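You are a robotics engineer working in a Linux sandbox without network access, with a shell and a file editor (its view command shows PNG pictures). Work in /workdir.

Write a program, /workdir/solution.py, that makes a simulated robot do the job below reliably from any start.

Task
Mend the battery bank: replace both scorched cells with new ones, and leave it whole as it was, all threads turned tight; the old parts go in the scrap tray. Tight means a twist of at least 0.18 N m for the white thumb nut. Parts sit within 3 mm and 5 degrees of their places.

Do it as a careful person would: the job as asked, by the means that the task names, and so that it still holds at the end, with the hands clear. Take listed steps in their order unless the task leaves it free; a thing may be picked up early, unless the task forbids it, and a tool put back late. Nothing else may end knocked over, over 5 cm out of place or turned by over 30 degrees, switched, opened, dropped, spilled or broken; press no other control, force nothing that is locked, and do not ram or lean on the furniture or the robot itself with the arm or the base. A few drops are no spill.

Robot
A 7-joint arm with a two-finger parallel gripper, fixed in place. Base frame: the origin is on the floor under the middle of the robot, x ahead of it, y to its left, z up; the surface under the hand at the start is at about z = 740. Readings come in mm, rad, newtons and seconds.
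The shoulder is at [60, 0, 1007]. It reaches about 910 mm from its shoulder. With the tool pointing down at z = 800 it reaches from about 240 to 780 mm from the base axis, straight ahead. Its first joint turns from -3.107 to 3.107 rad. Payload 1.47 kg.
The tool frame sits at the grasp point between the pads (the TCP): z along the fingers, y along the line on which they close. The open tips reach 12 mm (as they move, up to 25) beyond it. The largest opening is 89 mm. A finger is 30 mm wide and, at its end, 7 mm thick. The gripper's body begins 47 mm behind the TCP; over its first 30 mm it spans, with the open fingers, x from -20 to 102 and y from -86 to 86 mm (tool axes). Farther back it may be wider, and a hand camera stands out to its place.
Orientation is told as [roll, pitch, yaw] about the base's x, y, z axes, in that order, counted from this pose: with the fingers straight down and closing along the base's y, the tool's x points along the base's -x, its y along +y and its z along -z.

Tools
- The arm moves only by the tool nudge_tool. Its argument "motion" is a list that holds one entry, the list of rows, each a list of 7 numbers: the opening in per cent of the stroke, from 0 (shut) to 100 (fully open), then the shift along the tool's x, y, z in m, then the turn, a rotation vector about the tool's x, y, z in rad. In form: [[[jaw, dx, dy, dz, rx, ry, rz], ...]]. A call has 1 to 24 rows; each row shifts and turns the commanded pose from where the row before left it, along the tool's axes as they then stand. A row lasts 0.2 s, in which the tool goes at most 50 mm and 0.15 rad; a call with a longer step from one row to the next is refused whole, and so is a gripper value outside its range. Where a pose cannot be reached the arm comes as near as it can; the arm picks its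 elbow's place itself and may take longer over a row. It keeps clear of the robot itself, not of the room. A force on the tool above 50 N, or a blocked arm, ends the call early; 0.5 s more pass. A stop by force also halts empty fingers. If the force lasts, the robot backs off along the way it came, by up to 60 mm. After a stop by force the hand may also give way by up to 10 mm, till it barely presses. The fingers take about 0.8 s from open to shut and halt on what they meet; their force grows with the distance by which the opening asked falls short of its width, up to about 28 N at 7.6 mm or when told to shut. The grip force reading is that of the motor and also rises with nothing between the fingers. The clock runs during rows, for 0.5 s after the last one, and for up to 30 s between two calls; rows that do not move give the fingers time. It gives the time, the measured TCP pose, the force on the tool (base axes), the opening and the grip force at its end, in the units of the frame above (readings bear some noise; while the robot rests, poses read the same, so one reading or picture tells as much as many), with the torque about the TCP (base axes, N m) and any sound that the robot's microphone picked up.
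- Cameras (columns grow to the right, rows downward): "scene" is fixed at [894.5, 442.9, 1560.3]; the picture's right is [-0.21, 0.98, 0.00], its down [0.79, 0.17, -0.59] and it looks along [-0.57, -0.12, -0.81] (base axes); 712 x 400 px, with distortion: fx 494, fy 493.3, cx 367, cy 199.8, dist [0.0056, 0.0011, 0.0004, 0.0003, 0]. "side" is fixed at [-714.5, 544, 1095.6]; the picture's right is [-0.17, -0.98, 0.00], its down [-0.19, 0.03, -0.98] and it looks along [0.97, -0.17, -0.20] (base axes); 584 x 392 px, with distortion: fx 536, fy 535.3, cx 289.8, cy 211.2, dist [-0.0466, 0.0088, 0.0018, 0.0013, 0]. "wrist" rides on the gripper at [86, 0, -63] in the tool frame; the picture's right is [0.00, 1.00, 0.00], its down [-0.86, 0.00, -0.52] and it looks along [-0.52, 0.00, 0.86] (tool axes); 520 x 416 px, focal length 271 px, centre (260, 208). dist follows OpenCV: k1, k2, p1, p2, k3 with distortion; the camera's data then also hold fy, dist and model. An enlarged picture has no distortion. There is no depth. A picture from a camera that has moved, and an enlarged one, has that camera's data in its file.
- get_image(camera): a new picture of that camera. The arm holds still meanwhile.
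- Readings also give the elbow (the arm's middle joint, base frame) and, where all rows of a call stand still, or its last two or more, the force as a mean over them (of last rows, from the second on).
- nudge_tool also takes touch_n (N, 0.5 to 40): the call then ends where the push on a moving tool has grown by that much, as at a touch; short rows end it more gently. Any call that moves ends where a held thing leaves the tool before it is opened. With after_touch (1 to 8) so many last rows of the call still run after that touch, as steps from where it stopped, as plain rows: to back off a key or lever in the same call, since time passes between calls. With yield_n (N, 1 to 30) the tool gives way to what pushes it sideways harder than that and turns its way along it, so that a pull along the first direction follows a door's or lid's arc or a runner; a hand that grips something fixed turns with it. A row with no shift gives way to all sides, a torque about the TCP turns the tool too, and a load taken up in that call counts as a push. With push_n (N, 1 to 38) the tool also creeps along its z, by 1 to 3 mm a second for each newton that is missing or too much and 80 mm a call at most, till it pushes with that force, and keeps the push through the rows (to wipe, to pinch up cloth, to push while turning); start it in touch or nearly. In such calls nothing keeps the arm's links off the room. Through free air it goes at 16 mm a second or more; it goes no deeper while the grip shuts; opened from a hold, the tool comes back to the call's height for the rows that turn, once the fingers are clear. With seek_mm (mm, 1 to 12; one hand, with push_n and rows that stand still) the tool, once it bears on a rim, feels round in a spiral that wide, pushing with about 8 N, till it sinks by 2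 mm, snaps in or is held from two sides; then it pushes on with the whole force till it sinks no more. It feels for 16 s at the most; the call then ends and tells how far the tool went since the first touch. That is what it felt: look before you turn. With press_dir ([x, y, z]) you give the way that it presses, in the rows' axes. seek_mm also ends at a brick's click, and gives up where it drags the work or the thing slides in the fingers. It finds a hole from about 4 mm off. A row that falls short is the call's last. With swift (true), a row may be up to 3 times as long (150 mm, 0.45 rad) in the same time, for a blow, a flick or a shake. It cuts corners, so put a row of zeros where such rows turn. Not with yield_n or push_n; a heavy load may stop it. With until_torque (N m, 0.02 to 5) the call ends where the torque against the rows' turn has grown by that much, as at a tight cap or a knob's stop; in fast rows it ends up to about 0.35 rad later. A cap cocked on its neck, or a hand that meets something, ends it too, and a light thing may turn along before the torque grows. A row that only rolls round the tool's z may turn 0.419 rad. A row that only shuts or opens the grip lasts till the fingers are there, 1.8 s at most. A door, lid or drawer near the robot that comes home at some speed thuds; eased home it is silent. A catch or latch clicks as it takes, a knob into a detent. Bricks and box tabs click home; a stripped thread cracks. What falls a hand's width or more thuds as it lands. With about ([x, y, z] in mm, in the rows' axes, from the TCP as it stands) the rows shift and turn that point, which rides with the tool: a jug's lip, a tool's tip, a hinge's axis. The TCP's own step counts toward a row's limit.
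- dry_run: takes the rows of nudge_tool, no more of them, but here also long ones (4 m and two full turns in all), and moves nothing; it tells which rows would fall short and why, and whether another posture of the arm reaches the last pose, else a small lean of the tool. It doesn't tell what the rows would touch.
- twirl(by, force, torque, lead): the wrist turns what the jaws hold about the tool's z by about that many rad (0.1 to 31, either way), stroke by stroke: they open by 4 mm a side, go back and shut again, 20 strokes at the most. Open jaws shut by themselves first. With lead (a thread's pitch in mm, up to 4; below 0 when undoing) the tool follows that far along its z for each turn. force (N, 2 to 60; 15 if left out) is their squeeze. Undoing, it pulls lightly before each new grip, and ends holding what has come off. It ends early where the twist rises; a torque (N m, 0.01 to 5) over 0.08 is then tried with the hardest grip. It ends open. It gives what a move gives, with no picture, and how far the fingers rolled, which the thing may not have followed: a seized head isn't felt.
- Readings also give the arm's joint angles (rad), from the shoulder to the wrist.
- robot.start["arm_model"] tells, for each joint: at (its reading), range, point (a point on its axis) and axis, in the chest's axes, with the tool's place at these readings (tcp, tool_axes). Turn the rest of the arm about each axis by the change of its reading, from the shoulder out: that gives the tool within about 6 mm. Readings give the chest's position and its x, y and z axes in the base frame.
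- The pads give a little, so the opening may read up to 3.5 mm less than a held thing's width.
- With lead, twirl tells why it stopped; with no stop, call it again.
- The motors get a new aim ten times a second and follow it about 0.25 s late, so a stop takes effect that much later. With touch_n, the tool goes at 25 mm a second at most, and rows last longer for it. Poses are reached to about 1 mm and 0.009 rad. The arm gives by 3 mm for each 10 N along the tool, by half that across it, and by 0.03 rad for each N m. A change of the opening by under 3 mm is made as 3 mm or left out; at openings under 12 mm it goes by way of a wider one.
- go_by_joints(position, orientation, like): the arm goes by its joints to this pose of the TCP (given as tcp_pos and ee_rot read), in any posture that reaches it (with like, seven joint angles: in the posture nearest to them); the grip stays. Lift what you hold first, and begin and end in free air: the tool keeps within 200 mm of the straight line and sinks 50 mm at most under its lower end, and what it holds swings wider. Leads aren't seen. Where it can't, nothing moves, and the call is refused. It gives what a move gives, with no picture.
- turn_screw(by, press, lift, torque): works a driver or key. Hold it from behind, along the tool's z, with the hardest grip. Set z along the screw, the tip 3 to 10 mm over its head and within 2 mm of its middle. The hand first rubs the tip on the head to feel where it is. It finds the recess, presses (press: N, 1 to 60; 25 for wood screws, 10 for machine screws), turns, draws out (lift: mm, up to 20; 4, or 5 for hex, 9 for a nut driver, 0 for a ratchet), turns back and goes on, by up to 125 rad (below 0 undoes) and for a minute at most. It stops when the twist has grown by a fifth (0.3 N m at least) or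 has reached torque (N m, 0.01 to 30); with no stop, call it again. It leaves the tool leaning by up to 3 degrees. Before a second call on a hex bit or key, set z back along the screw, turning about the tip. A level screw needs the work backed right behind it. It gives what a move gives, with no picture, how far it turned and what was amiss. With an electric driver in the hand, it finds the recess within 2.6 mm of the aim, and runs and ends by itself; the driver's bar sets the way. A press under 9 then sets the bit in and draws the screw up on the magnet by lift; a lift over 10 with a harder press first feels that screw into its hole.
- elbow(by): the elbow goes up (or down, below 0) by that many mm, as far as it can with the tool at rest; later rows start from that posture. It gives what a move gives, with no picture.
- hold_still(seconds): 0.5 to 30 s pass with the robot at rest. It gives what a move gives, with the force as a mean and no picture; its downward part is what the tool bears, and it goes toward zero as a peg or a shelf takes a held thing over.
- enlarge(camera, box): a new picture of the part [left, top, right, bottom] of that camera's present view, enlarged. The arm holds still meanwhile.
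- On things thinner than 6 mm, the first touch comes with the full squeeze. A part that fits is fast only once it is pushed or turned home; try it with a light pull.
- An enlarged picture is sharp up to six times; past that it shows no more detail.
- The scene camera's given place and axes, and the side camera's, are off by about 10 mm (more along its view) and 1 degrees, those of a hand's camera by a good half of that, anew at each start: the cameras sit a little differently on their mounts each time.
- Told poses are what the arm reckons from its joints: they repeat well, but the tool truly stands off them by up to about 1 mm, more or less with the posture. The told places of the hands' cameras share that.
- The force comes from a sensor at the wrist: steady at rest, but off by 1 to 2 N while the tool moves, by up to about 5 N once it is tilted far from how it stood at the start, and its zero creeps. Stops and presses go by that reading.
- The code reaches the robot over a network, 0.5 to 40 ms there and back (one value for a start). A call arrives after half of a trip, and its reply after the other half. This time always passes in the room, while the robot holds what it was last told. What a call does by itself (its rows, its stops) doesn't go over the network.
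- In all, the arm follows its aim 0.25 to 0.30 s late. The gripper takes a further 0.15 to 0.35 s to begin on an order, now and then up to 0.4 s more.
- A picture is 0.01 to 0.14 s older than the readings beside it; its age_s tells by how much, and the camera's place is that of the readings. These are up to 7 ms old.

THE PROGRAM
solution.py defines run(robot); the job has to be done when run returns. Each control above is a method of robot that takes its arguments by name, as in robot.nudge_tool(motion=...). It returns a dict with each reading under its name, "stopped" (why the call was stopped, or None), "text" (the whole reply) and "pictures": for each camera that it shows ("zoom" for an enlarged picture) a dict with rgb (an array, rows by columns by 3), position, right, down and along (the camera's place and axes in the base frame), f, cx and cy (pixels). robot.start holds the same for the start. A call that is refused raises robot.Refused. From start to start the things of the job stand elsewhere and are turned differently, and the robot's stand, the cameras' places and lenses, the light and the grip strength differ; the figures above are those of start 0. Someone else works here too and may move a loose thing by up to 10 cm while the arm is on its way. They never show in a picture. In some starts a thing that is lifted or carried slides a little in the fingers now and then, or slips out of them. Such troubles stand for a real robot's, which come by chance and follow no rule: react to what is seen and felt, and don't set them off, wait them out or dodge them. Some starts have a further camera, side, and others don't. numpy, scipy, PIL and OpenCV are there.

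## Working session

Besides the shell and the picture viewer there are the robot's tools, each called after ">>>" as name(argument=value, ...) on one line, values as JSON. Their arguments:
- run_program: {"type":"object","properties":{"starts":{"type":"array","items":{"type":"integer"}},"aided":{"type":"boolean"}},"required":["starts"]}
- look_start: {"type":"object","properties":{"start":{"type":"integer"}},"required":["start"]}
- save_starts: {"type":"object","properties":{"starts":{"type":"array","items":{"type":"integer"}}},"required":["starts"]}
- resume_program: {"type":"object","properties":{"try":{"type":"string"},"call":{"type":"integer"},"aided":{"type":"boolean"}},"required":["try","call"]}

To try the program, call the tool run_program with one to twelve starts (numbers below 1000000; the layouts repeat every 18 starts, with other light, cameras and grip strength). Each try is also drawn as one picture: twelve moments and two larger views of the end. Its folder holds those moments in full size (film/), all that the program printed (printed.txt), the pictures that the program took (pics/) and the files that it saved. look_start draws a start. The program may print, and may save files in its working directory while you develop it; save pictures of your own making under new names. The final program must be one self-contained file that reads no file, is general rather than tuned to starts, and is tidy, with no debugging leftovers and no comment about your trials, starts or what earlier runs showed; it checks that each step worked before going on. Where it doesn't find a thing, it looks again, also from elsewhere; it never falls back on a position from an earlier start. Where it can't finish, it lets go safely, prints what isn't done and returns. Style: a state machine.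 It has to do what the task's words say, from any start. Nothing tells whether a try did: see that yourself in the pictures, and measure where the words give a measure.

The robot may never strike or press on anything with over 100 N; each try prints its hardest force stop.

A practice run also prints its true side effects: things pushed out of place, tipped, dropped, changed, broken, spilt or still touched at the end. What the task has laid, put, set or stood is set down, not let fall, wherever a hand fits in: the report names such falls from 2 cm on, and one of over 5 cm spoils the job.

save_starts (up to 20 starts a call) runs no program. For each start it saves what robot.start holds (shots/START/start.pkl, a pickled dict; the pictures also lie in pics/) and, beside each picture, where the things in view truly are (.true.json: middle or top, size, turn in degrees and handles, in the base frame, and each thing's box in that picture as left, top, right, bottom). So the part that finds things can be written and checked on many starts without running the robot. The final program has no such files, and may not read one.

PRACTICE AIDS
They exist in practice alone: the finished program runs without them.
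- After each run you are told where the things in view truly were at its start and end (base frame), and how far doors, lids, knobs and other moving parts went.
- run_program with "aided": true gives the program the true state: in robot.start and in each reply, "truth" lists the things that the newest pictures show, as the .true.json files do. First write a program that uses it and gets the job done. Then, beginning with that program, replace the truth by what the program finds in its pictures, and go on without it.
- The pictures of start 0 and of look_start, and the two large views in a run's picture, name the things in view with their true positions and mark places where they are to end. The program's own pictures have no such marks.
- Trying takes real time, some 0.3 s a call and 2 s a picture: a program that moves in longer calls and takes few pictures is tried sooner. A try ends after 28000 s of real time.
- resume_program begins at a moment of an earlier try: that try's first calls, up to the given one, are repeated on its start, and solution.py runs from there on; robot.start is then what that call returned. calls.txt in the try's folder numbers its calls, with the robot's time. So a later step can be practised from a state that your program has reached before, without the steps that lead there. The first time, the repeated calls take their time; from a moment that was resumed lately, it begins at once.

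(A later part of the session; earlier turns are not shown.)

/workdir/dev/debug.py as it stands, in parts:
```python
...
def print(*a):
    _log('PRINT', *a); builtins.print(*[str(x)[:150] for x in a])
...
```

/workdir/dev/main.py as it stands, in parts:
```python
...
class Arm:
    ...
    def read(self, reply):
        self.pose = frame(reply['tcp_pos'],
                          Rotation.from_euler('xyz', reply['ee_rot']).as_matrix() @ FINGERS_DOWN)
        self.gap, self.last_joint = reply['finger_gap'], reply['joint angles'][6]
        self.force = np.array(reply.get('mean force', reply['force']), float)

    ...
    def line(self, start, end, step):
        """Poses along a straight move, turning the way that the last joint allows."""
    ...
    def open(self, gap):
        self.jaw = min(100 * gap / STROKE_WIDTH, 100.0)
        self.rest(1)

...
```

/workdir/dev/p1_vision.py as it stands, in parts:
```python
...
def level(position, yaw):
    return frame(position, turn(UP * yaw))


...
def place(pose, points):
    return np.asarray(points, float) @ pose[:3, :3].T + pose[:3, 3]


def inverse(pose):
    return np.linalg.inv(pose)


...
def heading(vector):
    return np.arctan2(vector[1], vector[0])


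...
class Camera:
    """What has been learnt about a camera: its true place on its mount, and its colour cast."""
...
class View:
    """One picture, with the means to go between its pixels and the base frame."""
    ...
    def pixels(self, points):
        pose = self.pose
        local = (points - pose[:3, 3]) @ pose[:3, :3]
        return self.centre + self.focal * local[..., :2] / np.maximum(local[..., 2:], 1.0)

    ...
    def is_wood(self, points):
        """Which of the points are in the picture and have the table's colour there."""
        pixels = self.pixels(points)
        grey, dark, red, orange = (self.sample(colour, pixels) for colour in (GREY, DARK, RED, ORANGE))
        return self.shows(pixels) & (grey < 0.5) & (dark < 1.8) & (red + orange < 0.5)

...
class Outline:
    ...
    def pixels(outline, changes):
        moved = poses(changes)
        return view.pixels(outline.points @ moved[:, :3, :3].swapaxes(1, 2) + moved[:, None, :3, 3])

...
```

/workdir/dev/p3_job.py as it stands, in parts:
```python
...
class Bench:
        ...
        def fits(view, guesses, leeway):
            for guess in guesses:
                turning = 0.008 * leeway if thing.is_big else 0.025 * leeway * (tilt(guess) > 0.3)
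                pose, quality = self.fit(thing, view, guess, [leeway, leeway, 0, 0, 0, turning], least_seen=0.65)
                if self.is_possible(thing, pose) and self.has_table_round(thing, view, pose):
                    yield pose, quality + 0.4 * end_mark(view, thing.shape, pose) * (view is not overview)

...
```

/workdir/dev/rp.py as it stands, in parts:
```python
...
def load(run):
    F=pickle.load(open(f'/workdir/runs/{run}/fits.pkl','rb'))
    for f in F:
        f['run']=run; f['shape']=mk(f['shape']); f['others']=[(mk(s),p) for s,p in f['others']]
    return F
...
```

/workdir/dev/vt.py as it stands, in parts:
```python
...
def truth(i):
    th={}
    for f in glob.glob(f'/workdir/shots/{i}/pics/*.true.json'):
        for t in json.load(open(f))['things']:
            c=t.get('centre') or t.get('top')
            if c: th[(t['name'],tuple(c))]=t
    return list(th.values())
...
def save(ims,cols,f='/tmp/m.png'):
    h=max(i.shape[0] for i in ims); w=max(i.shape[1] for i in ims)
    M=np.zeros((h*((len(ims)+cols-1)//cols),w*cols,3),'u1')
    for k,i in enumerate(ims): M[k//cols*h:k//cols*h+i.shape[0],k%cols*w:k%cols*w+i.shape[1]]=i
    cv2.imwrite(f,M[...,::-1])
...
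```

```bash
cd /workdir; sed -n '/undo_nut/,$p' runs/021_start9/log.txt | awk 'NR>45' | head -120 | cut -c1-170
```

```text
  #87 t131 n10  p[-96.9,0.2,137.7] q7 -1.83 F[-0.3,-3.4,-0.1] Mz0.00 gap25.5  
  #88 t132 n2 touch_n=3.5 p[-98.0,0.2,144.7] q7 -1.84 F[-0.3,0.2,-0.4] Mz0.01 gap25.5  
  #89 t133 n3 touch_n=6.0 p[-97.4,-0.2,154.8] q7 -1.84 F[-0.2,0.2,-0.2] Mz0.00 gap25.5  
 FIT#90 refine_held thumb nut q0.81 at[-97.7,-0.5,121.9] tilt0.0 d[-0.3,-0.4,-0.2] ERR[0.4,-0.1,-0.6] ttilt 0
 FIT#90 refine_held thumb nut q0.81 at[-97.4,-0.2,121.2] tilt0.0 d[0.1,-0.1,-0.9] ERR[0.7,0.2,-1.3] ttilt 0
park #90 t133
set_down #90 t133
  #91 t134 n1  p[-97.2,-0.3,172.5] q7 -1.84 F[-0.2,-0.4,-0.3] Mz0.01 gap25.5  
  #92 t134 n1  p[-98.5,0.5,168.2] q7 -1.84 F[0.0,0.2,-0.3] Mz0.01 gap25.5  
  #93 t136 n4  p[-98.2,-72.5,167.7] q7 -1.83 F[-0.3,0.3,-0.1] Mz0.01 gap25.5  
  #94 t137 n5  p[-97.8,-72.2,77.6] q7 -1.76 F[0.0,0.6,-0.1] Mz0.01 gap25.5  
  #95 t139 n6  p[-149.5,-104.7,78.7] q7 -0.93 F[-0.2,0.0,-0.3] Mz0.00 gap25.5  
  #96 t140 n1  p[-149.7,-104.5,60.8] q7 -0.92 F[-0.2,0.4,-0.1] Mz0.00 gap25.5  
  #97 t142 n9 touch_n=3.0 p[-149.7,-104.4,31.9] q7 -0.91 F[-0.3,0.2,0.5] Mz0.01 gap25.5 TOUCH 
  #98 t144 n1  p[-149.7,-104.4,31.9] q7 -0.91 F[-0.3,0.2,-0.1] Mz0.00 gap39.4  
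  #99 t145 n4  p[-150.2,-104.4,77.1] q7 -0.94 F[-0.3,0.2,-0.3] Mz0.01 gap39.4  
undo_nut #99 t145
  #100 t146 n1  p[-150.2,-104.4,76.7] q7 -0.94 F[-0.4,0.1,-0.4] Mz0.00 gap39.4  
  #101 t146 n2  p[-149.4,-104.7,128.1] q7 -0.97 F[-0.1,0.3,0.1] Mz0.01 gap39.4  
  #102 t149 n8  p[98.9,-0.3,171.0] q7 -1.57 F[-0.1,0.2,-0.1] Mz0.01 gap39.4  
  #103 t149 n1  p[97.6,0.3,172.5] q7 -1.57 F[-0.3,0.1,-0.2] Mz0.02 gap39.4  
 FIT#104 refine battery bank q0.98 at[-0.3,-0.6,0.0] tilt0.0 d[-0.3,-0.6,0.0] ERR[-1.2,-1.0,-0.0] ttilt 0 dyaw 0.4
 FIT#105 confirm thumb nut q1.00 at[98.1,0.1,99.8] tilt0.0 d[0.1,0.1,0.8] ERR[-1.1,-0.3,1.3] ttilt 0
  #106 t155 n24  p[98.0,0.3,172.0] q7 1.62 F[-0.3,-0.1,0.0] Mz0.00 gap39.4  
  #107 t156 n2  p[97.6,0.2,172.0] q7 1.89 F[-0.3,0.2,-0.2] Mz0.00 gap39.4  
  #108 t159 n12 touch_n=4.0 p[97.6,0.5,126.9] q7 1.87 F[-0.2,0.4,-0.1] Mz0.02 gap39.4  
  #109 t160 n1  p[97.8,0.6,126.9] q7 1.87 F[0.3,-0.1,0.2] Mz0.06 gap25.5  
  #110 t162 n10  p[101.1,0.8,127.5] q7 -1.87 F[-1.3,-3.6,0.0] Mz-0.01 gap25.5  
  #111 t164 n1  p[101.1,0.9,127.6] q7 -1.87 F[-0.3,0.4,-0.1] Mz0.01 gap39.1  
  #112 t167 n10  p[97.9,-0.1,127.4] q7 1.87 F[-0.7,0.4,-0.4] Mz0.01 gap39.1  
  #113 t168 n1  p[98.3,0.4,127.6] q7 1.87 F[0.5,-0.5,-0.1] Mz0.01 gap25.8  
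  #114 t170 n10  p[100.7,0.6,128.3] q7 -1.87 F[0.0,-3.2,-0.1] Mz-0.01 gap25.8  
  #115 t172 n1  p[98.0,0.6,128.5] q7 -1.87 F[-0.3,0.3,-0.1] Mz0.01 gap40.1  
  #116 t174 n10  p[98.0,0.5,128.2] q7 1.87 F[-0.1,0.6,0.0] Mz0.00 gap40.1  
  #117 t175 n1  p[98.0,0.4,128.2] q7 1.87 F[-0.1,0.2,0.0] Mz-0.01 gap25.8  
  #118 t178 n10  p[100.9,0.5,128.8] q7 -1.86 F[-0.6,-4.1,0.0] Mz-0.01 gap25.8  
  #119 t180 n1  p[100.9,0.5,128.8] q7 -1.87 F[-0.1,0.3,-0.4] Mz0.01 gap40.1  
  #120 t182 n10  p[98.2,0.6,129.7] q7 1.87 F[0.0,0.0,0.0] Mz0.02 gap40.1  
  #121 t183 n1  p[98.1,0.6,129.8] q7 1.87 F[-0.1,0.5,0.0] Mz0.01 gap25.2  
  #122 t186 n10  p[100.5,0.5,130.4] q7 -1.87 F[-1.1,-3.1,-0.3] Mz-0.01 gap25.2  
  #123 t187 n1  p[98.2,0.7,130.4] q7 -1.86 F[-0.3,0.0,0.1] Mz0.00 gap39.1  
  #124 t190 n10  p[98.2,0.7,130.1] q7 1.88 F[0.0,-0.3,-0.4] Mz0.01 gap39.1  
  #125 t191 n1  p[98.3,0.5,130.1] q7 1.87 F[-0.9,0.1,-0.1] Mz0.01 gap25.5  
  #126 t193 n10  p[100.3,0.5,130.6] q7 -1.87 F[0.4,-3.1,-0.2] Mz0.00 gap25.5  
  #127 t194 n1  p[98.1,0.4,132.0] q7 -1.87 F[-0.3,0.2,0.0] Mz0.01 gap39.4  
  #128 t197 n10  p[97.6,0.4,131.8] q7 1.88 F[-0.4,0.0,0.0] Mz0.01 gap39.4  
  #129 t198 n1  p[97.7,0.5,131.7] q7 1.88 F[0.4,0.0,0.0] Mz0.00 gap25.8  
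  #130 t201 n10  p[101.1,0.6,132.4] q7 -1.87 F[0.1,-4.0,-0.1] Mz-0.01 gap25.8  
  #131 t203 n1  p[101.1,0.6,132.4] q7 -1.88 F[-0.4,0.3,-0.2] Mz0.01 gap40.1  
  #132 t205 n10  p[98.0,0.9,132.8] q7 1.87 F[-0.2,0.0,-0.2] Mz0.01 gap40.1  
  #133 t206 n1  p[97.9,0.7,132.8] q7 1.87 F[-1.2,0.6,0.2] Mz-0.01 gap25.5  
  #134 t209 n10  p[100.8,0.6,133.4] q7 -1.87 F[-1.3,-3.5,-0.1] Mz0.00 gap25.5  
  #135 t211 n1  p[100.8,0.6,133.5] q7 -1.87 F[-0.4,0.2,-0.1] Mz0.01 gap39.4  
  #136 t213 n10  p[97.4,0.3,133.6] q7 1.88 F[-0.4,0.0,-0.2] Mz0.01 gap39.4  
  #137 t214 n1  p[97.6,0.4,133.6] q7 1.88 F[0.4,-0.1,-0.3] Mz0.01 gap25.2  
  #138 t217 n10  p[101.3,0.6,134.2] q7 -1.87 F[0.7,-4.3,0.0] Mz-0.02 gap25.2  
  #139 t218 n1  p[101.3,0.6,134.2] q7 -1.87 F[-0.2,0.1,-0.1] Mz0.00 gap39.1  
  #140 t221 n10  p[97.8,0.4,134.7] q7 1.87 F[-0.5,0.7,-0.4] Mz0.00 gap39.1  
  #141 t223 n1  p[97.9,0.7,134.4] q7 1.87 F[-0.9,0.2,-0.3] Mz0.01 gap25.5  
  #142 t226 n10  p[101.1,0.6,135.1] q7 -1.87 F[-0.9,-3.6,-0.1] Mz0.01 gap25.5  
  #143 t227 n1  p[98.0,0.5,135.1] q7 -1.86 F[-0.2,0.2,-0.1] Mz0.01 gap39.4  
  #144 t229 n10  p[97.6,0.7,135.1] q7 1.87 F[-0.4,0.2,-0.4] Mz0.01 gap39.4  
  #145 t230 n1  p[97.7,0.7,135.2] q7 1.87 F[-0.3,0.2,-0.2] Mz0.00 gap25.8  
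  #146 t233 n10  p[100.8,0.8,136.9] q7 -1.88 F[0.3,-2.5,-0.4] Mz0.03 gap25.8  
  #147 t234 n2 touch_n=3.5 p[99.0,1.5,141.2] q7 -1.88 F[-1.7,0.0,4.3] Mz0.01 gap25.8 TOUCH 
  #148 t235 n3  p[99.2,1.9,140.7] q7 -1.87 F[-6.0,-1.8,17.5] Mz0.01 gap25.8  
  #149 t236 n2  p[100.8,0.6,134.2] q7 -1.87 F[-6.0,-5.6,16.8] Mz0.03 gap25.8  
  #150 t238 n1  p[100.8,0.6,134.2] q7 -1.87 F[-0.3,0.0,-0.4] Mz0.02 gap40.1  
  #151 t240 n10  p[97.2,-1.4,123.2] q7 1.87 F[-0.5,0.2,0.1] Mz0.01 gap40.1  
  #152 t242 n1  p[97.8,0.0,124.6] q7 1.87 F[2.0,-0.7,0.7] Mz0.02 gap25.5  
  #153 t244 n10  p[96.4,-1.6,124.1] q7 -1.85 F[-2.3,-0.4,2.7] Mz-0.33 gap25.5  
  #154 t245 n2 touch_n=3.5 p[96.4,-2.0,124.2] q7 -1.85 F[-1.4,-0.7,0.3] Mz-0.06 gap25.5 TOUCH 
  #155 t246 n3  p[97.2,-0.9,134.6] q7 -1.86 F[-0.4,0.1,-0.3] Mz0.01 gap25.5  
  #156 t248 n1  p[97.2,-1.2,134.4] q7 -1.86 F[-0.4,0.3,-0.2] Mz0.01 gap39.4  
  #157 t250 n10  p[96.8,-1.4,134.3] q7 1.88 F[-0.4,0.2,-0.3] Mz0.01 gap39.4  
  #158 t252 n1  p[97.4,-0.7,135.0] q7 1.88 F[2.2,-0.7,-0.1] Mz0.00 gap25.5  
  #159 t254 n10  p[97.5,-0.5,134.8] q7 -1.86 F[1.9,-0.5,-0.2] Mz-0.27 gap25.8  
  #160 t255 n2 touch_n=3.5 p[97.4,-1.9,134.7] q7 -1.86 F[-4.1,-1.0,1.1] Mz-0.16 gap25.8 TOUCH 
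  #161 t256 n1  p[97.4,-1.9,134.7] q7 -1.86 F[-3.7,-0.9,0.9] Mz-0.17 gap25.8  
  #162 t257 n1  p[97.0,-1.2,134.8] q7 -1.87 F[-0.2,-0.2,-0.2] Mz0.02 gap40.1  
  #163 t260 n10  p[96.8,-1.1,134.9] q7 1.88 F[-0.1,-0.1,-0.1] Mz0.01 gap40.1  
  #164 t261 n1  p[96.7,-1.1,134.9] q7 1.88 F[-0.6,0.2,-0.2] Mz0.00 gap25.5  
  #165 t264 n10  p[96.5,-0.7,135.1] q7 -1.86 F[0.4,0.4,1.5] Mz-0.20 gap25.8  
  #166 t265 n2 touch_n=3.5 p[96.8,-1.6,135.2] q7 -1.86 F[-1.4,0.1,0.7] Mz-0.06 gap25.8 TOUCH 
  #167 t265 n1  p[96.8,-1.6,135.2] q7 -1.86 F[-0.5,0.5,-0.2] Mz-0.23 gap25.8  
  #168 t266 n1  p[96.8,-1.6,134.1] q7 -1.87 F[-0.4,0.0,-0.2] Mz0.01 gap40.1  
  #169 t269 n10  p[97.2,-0.8,134.6] q7 1.88 F[-0.3,0.0,-0.4] Mz0.02 gap40.1  
  #170 t270 n1  p[97.3,-0.8,134.5] q7 1.87 F[-0.4,0.0,-0.3] Mz0.01 gap25.5  
  #171 t273 n10  p[96.5,-0.3,135.3] q7 -1.85 F[2.1,0.1,0.5] Mz-0.22 gap25.8  
  #172 t274 n2 touch_n=3.5 p[96.8,-0.9,135.4] q7 -1.85 F[0.0,-0.4,-0.1] Mz-0.07 gap25.8 TOUCH 
  #173 t274 n1  p[96.8,-0.9,135.4] q7 -1.85 F[0.0,0.0,0.1] Mz-0.26 gap25.8  
  #174 t276 n1  p[97.0,-1.1,135.3] q7 -1.86 F[-0.3,0.3,-0.1] Mz0.02 gap40.1  
  #175 t278 n10  p[97.0,-1.3,135.4] q7 1.88 F[-0.4,0.2,-0.2] Mz0.01 gap40.1  
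  #176 t279 n1  p[97.3,-0.8,135.6] q7 1.88 F[1.7,-1.1,0.1] Mz-0.02 gap25.5  
  #177 t282 n10  p[96.8,-0.5,135.1] q7 -1.85 F[1.6,-0.2,0.0] Mz-0.29 gap25.8  
  #178 t283 n2 touch_n=3.5 p[96.9,-0.8,135.1] q7 -1.85 F[0.5,-0.4,-0.4] Mz-0.05 gap25.8 TOUCH 
  #179 t284 n1  p[96.9,-0.8,135.1] q7 -1.85 F[0.4,0.2,-0.1] Mz-0.23 gap25.8  
  #180 t285 n1  p[96.8,-0.8,135.1] q7 -1.86 F[-0.4,0.1,-0.2] Mz0.01 gap40.1  
  #181 t287 n10  p[97.2,-1.7,135.6] q7 1.89 F[-0.1,-0.1,-0.2] Mz0.02 gap40.1  
  #182 t288 n1  p[97.6,-0.5,135.8] q7 1.89 F[2.0,-1.1,0.0] Mz-0.02 gap25.5  
  #183 t291 n10  p[96.5,-1.1,135.6] q7 -1.86 F[1.3,0.0,-0.2] Mz-0.22 gap25.8  
  #184 t292 n2 touch_n=3.5 p[97.0,-2.2,135.9] q7 -1.86 F[-3.8,-0.5,0.7] Mz-0.10 gap25.8 TOUCH 
  #185 t293 n1  p[97.0,-2.1,135.9] q7 -1.86 F[-3.7,0.7,2.1] Mz-0.23 gap25.8  
  #186 t294 n1  p[97.4,-1.3,134.7] q7 -1.87 F[-0.4,-0.1,-0.2] Mz0.01 gap40.1  
  #187 t296 n10  p[96.2,-1.2,135.0] q7 1.88 F[-0.7,0.0,-0.2] Mz0.01 gap40.1  
  #188 t298 n1  p[97.6,-1.2,135.2] q7 1.88 F[0.5,-0.5,-0.3] Mz-0.02 gap25.5  
  #189 t300 n10  p[96.8,-1.5,135.1] q7 -1.86 F[-0.7,0.2,-0.2] Mz-0.25 gap25.8  
  #190 t301 n2 touch_n=3.5 p[96.8,-1.5,135.1] q7 -1.86 F[-0.5,-0.3,-0.3] Mz-0.02 gap25.8 TOUCH 
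  #191 t302 n1  p[96.8,-1.5,135.1] q7 -1.86 F[-0.4,0.2,-0.2] Mz-0.22 gap25.8  
  #192 t303 n1  p[96.8,-1.5,135.1] q7 -1.87 F[-0.4,0.0,-0.1] Mz0.01 gap40.1  
  #193 t305 n10  p[97.4,-1.6,135.3] q7 1.88 F[-0.5,-0.1,-0.5] Mz0.01 gap40.1  
  #194 t307 n1  p[97.6,-0.7,136.0] q7 1.88 F[2.1,-0.9,0.2] Mz-0.03 gap25.5  
  #195 t309 n10  p[97.0,0.3,136.0] q7 -1.86 F[4.5,-1.1,-0.3] Mz-0.34 gap25.8  
  #196 t310 n2 touch_n=3.5 p[97.3,-0.7,136.0] q7 -1.87 F[-0.9,-1.0,0.1] Mz-0.06 gap25.8 TOUCH 
  #197 t311 n1  p[97.3,-0.8,136.0] q7 -1.87 F[2.1,-1.6,-0.1] Mz-0.03 gap25.8  
  #198 t312 n1  p[96.7,-1.4,135.3] q7 -1.87 F[-0.7,-0.2,-0.4] Mz0.01 gap40.1  
  #199 t315 n10  p[97.5,-0.9,135.3] q7 1.88 F[-0.8,0.0,-0.2] Mz0.01 gap40.1  
  #200 t316 n1  p[97.3,-0.7,135.8] q7 1.88 F[2.2,-0.8,0.1] Mz-0.01 gap25.5  
  #201 t319 n10  p[96.4,-0.8,135.9] q7 -1.86 F[-0.7,-0.3,0.1] Mz-0.26 gap25.8  
  #202 t320 n2 touch_n=3.5 p[96.5,-1.1,135.9] q7 -1.86 F[-1.1,-0.5,-0.3] Mz-0.05 gap25.8 TOUCH 
```

```bash
cd /workdir/dev; cat > lay.py <<'E'
exec(open('/workdir/dev/vt.py').read())
import os
def layout(i):
    T=truth(i); s=pickle.load(open(f'/workdir/shots/{i}/start.pkl','rb'))
    for r in sorted(glob.glob(f'/workdir/runs/*_start{i}/fits.pkl'))[-1:]:
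        seen=set()
        for f in pickle.load(open(r,'rb')):
            if f['caller'] in('fits','calibrate') and f['n']<60:
                for t in f['truth']:
                    if not any(u['name']==t['name'] and 'centre' in u and np.linalg.norm(np.array(u['centre'])-t['centre'])<3 for u in T): T.append(t)
    sh=np.array(s['chest position'])+np.array(s['arm_model']['point'][1])@np.array(s['chest axes'])
    b=[t for t in T if t['name'] in('battery bank case','orange contact lid')][0]
    B=level([*b['centre'][:2],740],np.radians(b['yaw']))
    if B[:3,1]@(B[:3,3]-sh)<0: B=B@level((0,0,0),np.pi)
    sp=[np.array(t['centre']) for t in T if t['name']=='blue cell' and t['centre'][2]<790]
    tr=[level([*t['centre'][:2],740],np.radians(t['yaw'])) for t in T if t['name']=='scrap tray' and 'centre' in t]
    return s,sh,B,sp,tr
if __name__=='__main__':
  out={}
  for i in range(18):
    s,sh,B,sp,tr=out[i]=layout(i)
    L=lambda p: np.round(place(inverse(B),p)).astype(int).tolist()
    print(i,'shoulder',L(sh),'spares',[(L(p)[:2],int(np.linalg.norm(p[:2]-sh[:2]))) for p in sp],'tray',[(L(t[:3,3])[:2],round(np.degrees(heading(t[:3,0])-heading(B[:3,0]))),int(np.linalg.norm(t[:2,3]-sh[:2]))) for t in tr])
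  pickle.dump(out,open('layouts.pkl','wb'))
E
python3 lay.py; grep -l twirl ../runs/*/calls.txt | head
```

```text
0 shoulder [42, -557, 267] spares [([151, 50], 617), ([315, -35], 589)] tray [([-220, -1], 0, 615)]
1 shoulder [-57, -556, 267] spares [([147, 30], 620), ([-42, 85], 641)] tray [([-219, 0], 0, 579)]
2 shoulder [93, -507, 267] spares [([37, 88], 596), ([251, 118], 644)] tray [([-220, -1], 0, 594)]
3 shoulder [0, -689, 267] spares [([62, -102], 590), ([162, 124], 829)] tray [([-220, 0], 0, 723)]
4 shoulder [92, -557, 267] spares [([340, -57], 557), ([310, 37], 632)] tray [([-191, 35], -92, 656)]
5 shoulder [143, -607, 267] spares [([254, 163], 778), ([163, 123], 730)] tray [([-219, 0], 0, 706)]
6 shoulder [43, -557, 267] spares [([322, 31], 651), ([226, -47], 542)] tray [([-220, -1], 0, 615)]
7 shoulder [42, -506, 267] spares [([62, -157], 349), ([243, -103], 450)] tray [([-220, 1], 0, 570)]
8 shoulder [-8, -657, 267] spares [([90, 148], 810), ([132, -69], 603)] tray [([-220, -1], 0, 689)]
9 shoulder [100, -489, 267] spares [([237, -139], 375), ([234, 118], 621)] tray [([-220, 0], 0, 584)]
10 shoulder [93, -556, 267] spares [([122, 107], 663), ([165, -64], 498)] tray [([-219, 0], 0, 637)]
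11 shoulder [-57, -557, 267] spares [([197, -170], 462), ([156, 79], 670)] tray [([-219, 0], 0, 579)]
12 shoulder [-8, -556, 267] spares [([99, -160], 410), ([-9, 76], 632)] tray [([-221, 0], 0, 595)]
13 shoulder [93, -557, 267] spares [([238, 58], 631), ([54, -98], 460)] tray []
14 shoulder [93, -657, 267] spares [([153, 61], 720), ([301, 14], 702)] tray [([-220, -1], 0, 726)]
15 shoulder [142, -556, 267] spares [([-24, -146], 443), ([159, 124], 680)] tray []
16 shoulder [43, -557, 267] spares [([-47, -160], 407), ([339, -78], 563)] tray [([-220, -1], 0, 615)]
17 shoulder [50, -639, 267] spares [([246, -67], 604), ([-44, 175], 819)] tray []
../runs/003_start0/calls.txt
../runs/009_start0/calls.txt
../runs/010_start0/calls.txt
```

```bash
cd /workdir; for s in 1 12 16 4 6 10 14 5; do echo "== $s"; grep -E "^PRINT" runs/021_start$s/log.txt | cut -c1-150; done; grep -E "fit_cell" -A12 runs/021_start1/log.txt | head -40 | cut -c1-150; grep -h twirl runs/0{03,09,10}_start0/calls.txt | head
```

```text
== 1
PRINT fit_cell: the hand cannot get at the new cell
PRINT recover: there is no free way for the hand
PRINT recover: there is no free way for the hand
PRINT recover: there is no free way for the hand
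PRINT The job is not finished: scorched cells not in the tray (2), new cells not in the bank (1), lid not on (1), nuts not tightened (2).
== 12
PRINT fit_cell: the hand cannot get at the new cell
PRINT recover: there is no free way for the hand
PRINT recover: there is no free way for the hand
PRINT recover: there is no free way for the hand
PRINT The job is not finished: scorched cells not in the tray (1), new cells not in the bank (1), lid not on (1), nuts not tightened (2).
== 16
PRINT fit_cell: the hand cannot get at the new cell
PRINT fit_cell: the hand cannot get at the new cell
PRINT fit_cell: the hand cannot get at the new cell
PRINT fit_cell: the hand cannot get at the new cell
PRINT The job is not finished: scorched cells not in the tray (1), new cells not in the bank (1), lid not on (1), nuts not tightened (2).
== 4
PRINT fit_cell: there is no free way for the hand
PRINT fit_cell: there is no free way for the hand
PRINT fit_cell: there is no free way for the hand
PRINT fit_cell: there is no free way for the hand
PRINT The job is not finished: scorched cells not in the tray (1), new cells not in the bank (2), lid not on (1), nuts not tightened (2).
== 6
PRINT fit_cell: there is no free way for the hand
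PRINT fit_cell: there is no free way for the hand
PRINT fit_cell: there is no free way for the hand
PRINT fit_cell: there is no free way for the hand
PRINT The job is not finished: scorched cells not in the tray (2), new cells not in the bank (1), lid not on (1), nuts not tightened (2).
== 10
PRINT lift_lid: there is no room to set the lid down
PRINT close_lid: the lid is not where it was
PRINT recover: there is no free way for the hand
PRINT recover: there is no free way for the hand
PRINT The job is not finished: scorched cells not in the tray (2), lid not on (1), nuts not tightened (2).
== 14
PRINT scrap_cell: there is no room to set the scorched cell down
PRINT scrap_cell: there is no room to set the scorched cell down
PRINT scrap_cell: there is no room to set the scorched cell down
PRINT scrap_cell: there is no room to set the scorched cell down
PRINT The job is not finished: scorched cells not in the tray (1), new cells not in the bank (2), lid not on (1), nuts not tightened (2).
== 5
PRINT fit_cell: the arm did not get to where it was sent
PRINT recover: there is no free way for the hand
PRINT recover: there is no free way for the hand
PRINT fit_cell: the hand cannot get at the new cell
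PRINT The job is not finished: scorched cells not in the tray (2), new cells not in the bank (1), lid not on (1), nuts not tightened (2).
fit_cell #237 t341
make_handy #237 t341 new cell
pick #237 t341 new cell
  #238 t341 n1  p[-241.5,0.3,123.6] q7 -0.92 F[0.2,0.4,0.2] Mz0.00 gap31.9  
  #239 t342 n1  p[-240.9,0.2,150.9] q7 -0.94 F[0.0,0.5,0.4] Mz-0.01 gap31.9  
  #240 t345 n12  p[145.2,31.9,149.7] q7 -1.62 F[0.1,0.7,0.2] Mz0.01 gap31.9  
  #241 t346 n1  p[146.2,30.4,120.7] q7 -1.60 F[0.5,0.5,0.4] Mz0.00 gap31.9  
 FIT#242 refine new cell q0.74 at[145.7,30.3,0.5] tilt0.0 d[-0.3,-0.4,0.0] ERR[-0.7,-0.9,1.1] ttilt 0
  #243 t347 n1  p[146.2,30.3,120.8] q7 -1.60 F[0.5,0.4,0.3] Mz-0.01 gap31.9  
  #244 t351 n18 touch_n=4.0 p[145.6,30.1,49.7] q7 -1.56 F[0.2,0.5,0.4] Mz0.00 gap31.9  
  #245 t352 n1  p[145.7,29.8,50.5] q7 -1.57 F[0.0,0.7,0.2] Mz0.00 gap18.2  
  #246 t354 n7 touch_n=6.0 p[146.3,30.1,75.3] q7 -1.59 F[0.3,0.1,-0.6] Mz0.00 gap18.2  
insert #246 t354
--
fit_cell #263 t379
make_handy #263 t379 new cell
pick #263 t379 new cell
  #264 t380 n1  p[39.7,-3.3,146.3] q7 -1.46 F[0.2,0.2,-0.1] Mz-0.01 gap31.9  
PRINT fit_cell: the hand cannot get at the new cell
recover #264 t380
  #265 t383 n12 touch_n=8.0 p[40.3,-4.3,192.1] q7 -1.50 F[0.1,0.1,0.5] Mz0.00 gap31.9  
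survey #265 t383
  #266 t386 n13  p[-110.4,-31.6,311.3] q7 -0.19 F[0.4,-0.1,0.2] Mz0.02 gap31.9  
  #267 t387 n1  p[-110.2,-31.6,311.1] q7 -0.19 F[0.4,0.0,0.2] Mz0.02 gap31.9  
  #268 t388 n1  p[-110.3,-32.2,311.3] q7 -0.19 F[0.3,0.4,0.0] Mz-0.02 gap88.9  
 FIT#270 fits battery bank q0.94 at[0.6,-1.4,0.0] tilt0.0 d[0.0,-0.0,0.0] ERR[0.5,-0.1,0.1] ttilt 0 dyaw 0.1
 FIT#270 fits battery bank q0.94 at[0.6,-1.4,0.0] tilt0.0 d[0.0,-0.0,0.0] ERR[0.5,-0.1,0.1] ttilt 0 dyaw 0.1
 FIT#271 fits scrap tray q0.79 at[-219.8,-0.7,0.0] tilt0.0 d[-0.2,0.1,0.0] ERR[0.6,0.4,0.1] ttilt 0
 FIT#271 fits scrap tray q0.79 at[-219.8,-0.7,0.0] tilt0.0 d[-0.4,0.1,0.0] ERR[0.6,0.4,0.1] ttilt 0
 FIT#271 fits scrap tray q0.46 at[-229.9,9.1,0.0] tilt0.0 d[-0.9,-0.3,0.0] ERR[-9.5,10.3,0.1] ttilt 0
 FIT#272 fits lid q0.99 at[0.7,-124.2,0.0] tilt0.0 d[-0.3,0.1,0.0] ERR[0.7,0.2,0.1] ttilt 0 dyaw -0.3
39 75.8 s twirl
41 141.6 s twirl
291 467.7 s twirl
291 467.7 s twirl
```

```bash
cd /workdir/dev; python3 - <<'E'
exec(open('vt.py').read())
ims=[]
for i in (1,12,17,8):
    ims.append(cv2.imread(f'/workdir/shots/{i}/pics/000_scene.png')[...,::-1])
save([np.clip(i.astype(float)*1.5,0,255).astype('u1') for i in ims],2)
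E
```

```text
(no output)
```

View /tmp/m.png

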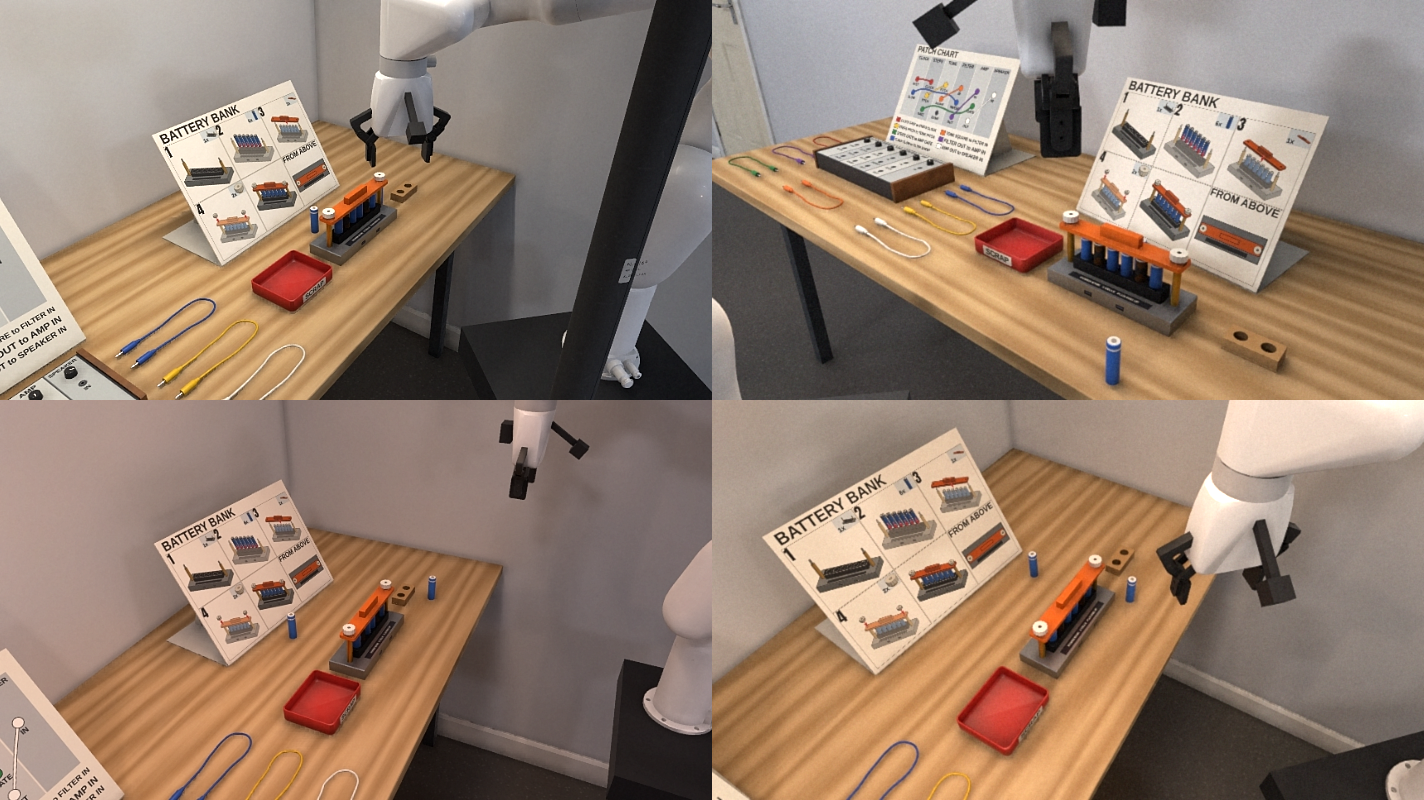

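```bash
cd /workdir/dev; cat > t9.py <<'E'
exec(open('/workdir/dev/vt.py').read())
ims=[]
for s in (1,4,5,6,7,8,9,10,11,12,14,16):
    D=pickle.load(open(f'/workdir/runs/021_start{s}/dumps.pkl','rb')); d=[d for d in D.values() if d['state']=='undo_nut'][0]
    cam=Camera(); cam.__dict__.update(d['cam']); V=[View(p,cam) for p in d['over']]; B=d['things'][0][1]
    X,Y=np.meshgrid(np.arange(-420,520,2.),np.arange(330,-280,-2.)); P=place(B,np.stack([X,Y,0*X],-1))
    v=V[1]; px=v.pixels(P).astype('f4'); im=cv2.remap(v.rgb,px[...,0],px[...,1],1)
    px=V[0].pixels(P).astype('f4'); im0=cv2.remap(V[0].rgb,px[...,0],px[...,1],1); im[:,:170]=im0[:,:170]
    W=np.any([v.is_wood(P) for v in V],0)
    ys=Y[:,0]; xs=X[0]
    rows=W[:,np.abs(xs)<120].mean(1); back=ys[(ys>60)&(rows<.4)].min(initial=999); front=ys[(ys<-70)&(rows<.4)].max(initial=-999)
    cols=W[np.abs(ys)<120].mean(0); right=xs[(xs>300)&(cols<.4)].min(initial=999)
    print(s,len(V),back,front,right)
    im=np.clip(im*(130/np.median(im[...,0])),0,255).astype('u1')
    cv2.line(im,(0,int((330-back)/2)),(470,int((330-back)/2)),(0,255,0)); cv2.line(im,(int((right+420)/2),0),(int((right+420)/2),305),(0,255,0));cv2.putText(im,str(s),(3,14),0,.5,(255,255,0)); ims.append(im)
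save(ims,3)
E
python3 t9.py
```

```text
1 5 164.0 -200.0 498.0
4 2 180.0 -200.0 496.0
5 2 216.0 -200.0 498.0
6 2 128.0 -202.0 496.0
7 2 160.0 -200.0 498.0
8 2 232.0 -200.0 498.0
9 2 170.0 -200.0 498.0
10 2 162.0 -202.0 498.0
11 2 216.0 -202.0 498.0
12 5 166.0 -202.0 498.0
14 2 154.0 -202.0 496.0
16 2 122.0 -202.0 498.0
```

View /tmp/m.png

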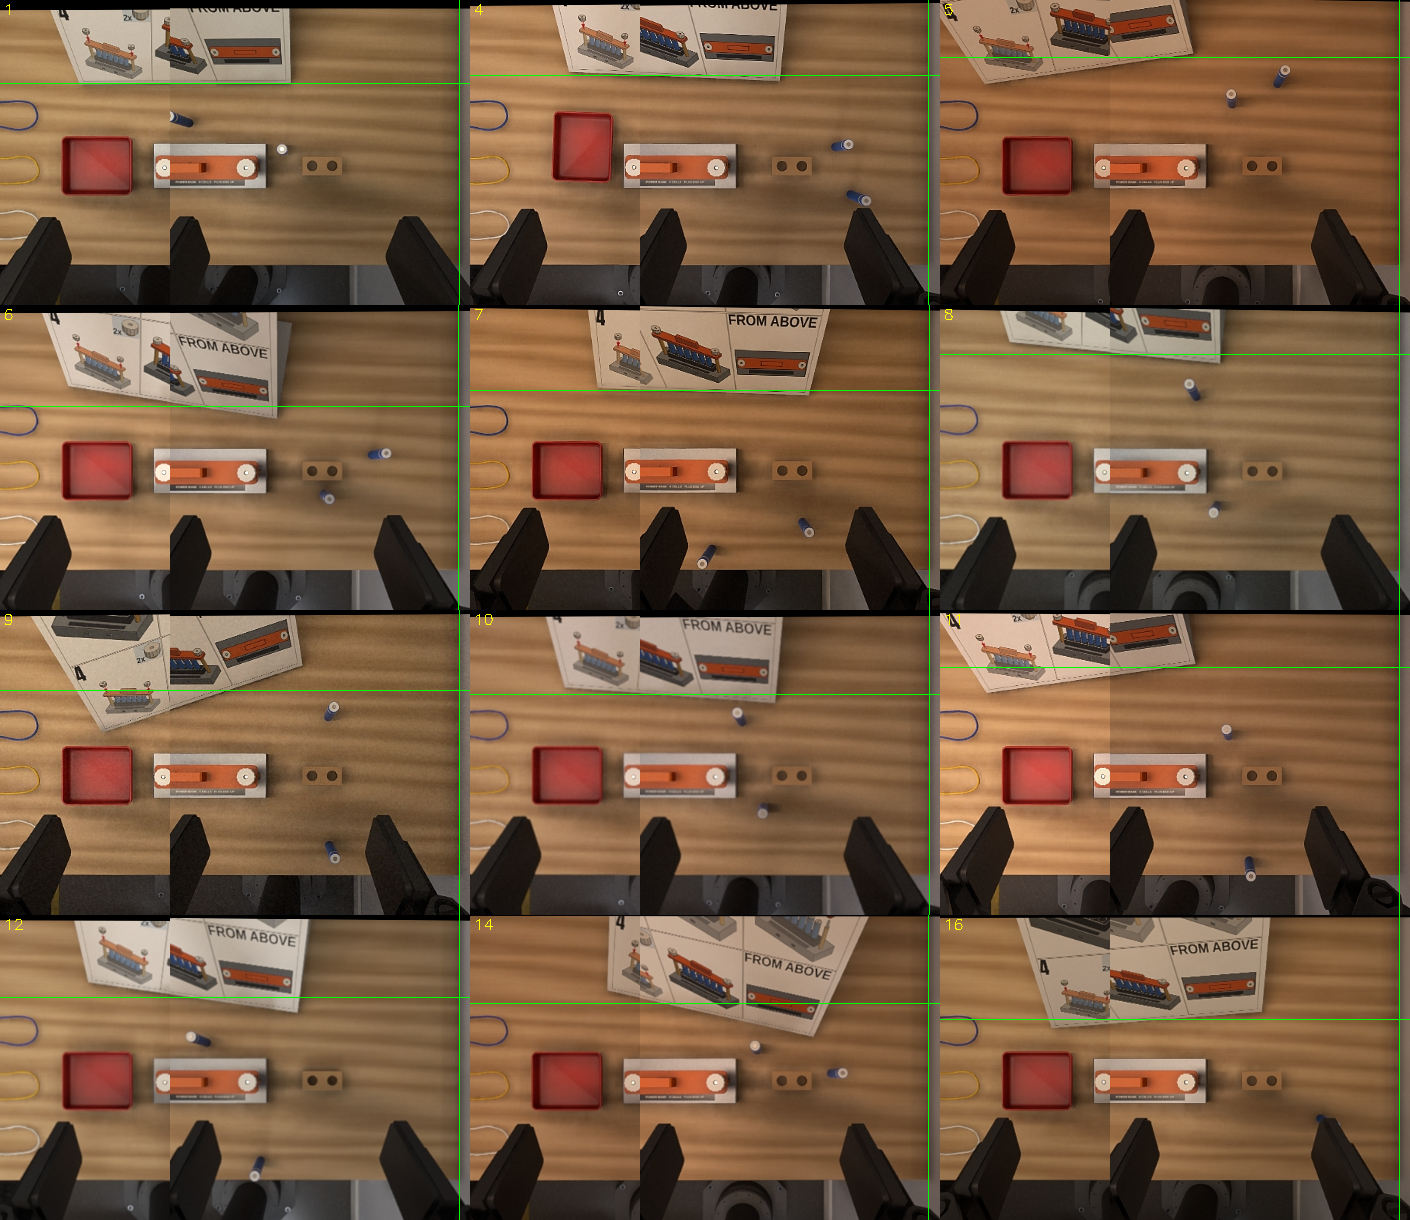

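```bash
cd /workdir/runs; ls | sed 's/_start.*//' | uniq -c | tr '\n' ' '; ls 012_start10 021_start8; head -c 1500 012_start10/printed.txt; echo; head -30 012_start10/calls.txt | tail -12; for s in 021_start8 021_start11 021_start7; do grep -c . $s/log.txt; grep -E "refine_held" $s/log.txt | awk '{print $1,$3,$4,$5,$7,$8,$9}' | awk '!s[$1]++' | cut -c1-100 | head -30; done
```

```text
      1 002       1 003       1 004       1 005       1 006       1 007       1 008       1 009       1 010       1 011      10 012       4 013       2 014       1 015       2 016       2 017       1 018       1 019       3 020      12 021 012_start10:
calls.txt
film
film.png
log.txt
pics
printed.txt
solution.py

021_start8:
calls.txt
dumps.pkl
film
film.png
fits.pkl
log.txt
pics
printed.txt
solution.py
start.pkl

17 20.8 s nudge_tool
18 22.2 s nudge_tool
19 23.1 s nudge_tool
20 24.3 s nudge_tool
21 25.8 s nudge_tool
22 27.4 s nudge_tool
23 28.1 s nudge_tool
24 33.5 s nudge_tool
25 37.4 s nudge_tool
26 38.4 s nudge_tool
27 39.7 s nudge_tool
28 40.7 s nudge_tool
789
FIT#93 thumb nut q0.76 tilt0.0 d[-0.7,-0.4,-0.5] ERR[1.8,1.2,0.4]
FIT#154 thumb nut q0.88 tilt0.1 d[0.2,-0.1,0.0] ERR[2.0,0.4,0.0]
FIT#199 scorched cell q0.72 tilt0.0 d[0.4,-0.1,0.1] ERR[0.5,0.4,1.0]
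FIT#221 scorched cell q0.81 tilt0.2 d[0.1,-0.0,-0.1] ERR[0.4,1.2,0.0]
FIT#242 new cell q0.52 tilt0.4 d[0.1,-0.1,0.1] ERR[-0.3,0.6,1.0]
FIT#247 new cell q0.56 tilt0.0 d[-0.2,-0.1,-0.2] ERR[-0.6,0.5,0.8]
FIT#249 new cell q0.65 tilt1.2 d[0.1,-0.0,0.1] ERR[0.1,0.3,0.4]
FIT#261 new cell q0.58 tilt0.1 d[-0.1,-0.4,0.0] ERR[1.0,0.4,1.3]
FIT#284 new cell q0.56 tilt0.2 d[0.0,-0.2,-0.0] ERR[0.3,0.1,0.2]
FIT#287 new cell q0.84 tilt0.2 d[0.1,0.0,0.2] ERR[0.4,0.2,1.1]
FIT#304 lid q0.96 at[-0.1,-79.4,139.4] d[-0.1,-0.1,-0.1] ERR[0.4,0.8,-0.1] ttilt
FIT#307 lid q0.97 at[0.4,0.0,91.0] d[-0.1,-0.1,-0.2] ERR[0.4,0.3,0.5] ttilt
FIT#325 thumb nut q0.73 tilt0.1 d[0.1,-0.0,-0.0] ERR[0.1,0.4,0.8]
FIT#329 thumb nut q0.75 tilt0.3 d[0.1,-0.1,0.0] ERR[0.7,0.1,0.8]
FIT#410 thumb nut q0.75 tilt0.0 d[-0.0,-0.1,-0.1] ERR[1.1,0.7,0.4]
FIT#413 thumb nut q0.77 tilt0.0 d[-0.2,-0.1,-0.2] ERR[1.1,0.4,0.9]
636
FIT#91 thumb nut q0.78 tilt0.0 d[0.6,0.2,0.3] ERR[-0.2,-0.0,0.9]
FIT#149 thumb nut q0.89 tilt0.0 d[-0.3,-0.1,-0.1] ERR[1.1,0.1,-0.7]
FIT#194 scorched cell q0.72 tilt0.1 d[0.1,-0.2,-0.0] ERR[0.3,0.5,-0.3]
FIT#216 scorched cell q0.76 tilt0.3 d[-0.0,0.1,-0.1] ERR[0.6,0.4,0.1]
FIT#236 new cell q0.62 tilt0.2 d[-0.3,-0.0,-0.2] ERR[0.3,-0.1,0.3]
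FIT#239 new cell q0.85 tilt0.2 d[-0.1,0.0,-0.0] ERR[-0.6,-0.1,-0.4]
FIT#258 new cell q0.71 tilt0.2 d[-0.0,0.1,-0.0] ERR[-0.1,-0.2,0.8]
FIT#261 new cell q0.83 tilt0.2 d[-0.2,-0.1,-0.2] ERR[-0.9,0.1,-0.0]
FIT#278 lid q1.00 at[0.8,-79.1,139.9] d[-0.0,-0.0,0.1] ERR[0.2,0.3,-0.1] ttilt
FIT#281 lid q0.95 at[-0.6,0.2,91.2] d[-0.1,-0.2,0.0] ERR[0.0,0.5,0.2] ttilt
FIT#299 thumb nut q0.82 tilt0.1 d[0.1,-0.0,0.0] ERR[0.0,-0.0,0.4]
FIT#304 thumb nut q0.87 tilt0.3 d[0.1,-0.0,0.0] ERR[0.4,0.2,0.6]
FIT#385 thumb nut q0.89 tilt0.0 d[0.3,0.1,0.1] ERR[0.9,-0.3,-0.2]
FIT#388 thumb nut q0.90 tilt0.2 d[0.1,0.0,-0.0] ERR[0.4,-0.4,0.5]
458
FIT#91 thumb nut q0.79 tilt0.0 d[0.4,0.2,0.2] ERR[0.4,0.2,-0.4]
FIT#150 thumb nut q0.73 tilt0.0 d[0.3,-0.0,0.1] ERR[-0.2,0.3,0.1]
FIT#195 scorched cell q0.64 tilt0.1 d[-0.0,-0.2,-0.1] ERR[-0.1,0.4,-0.1]
FIT#217 scorched cell q0.67 tilt0.1 d[-0.1,-0.3,-0.2] ERR[-0.2,-0.1,-0.0]
```

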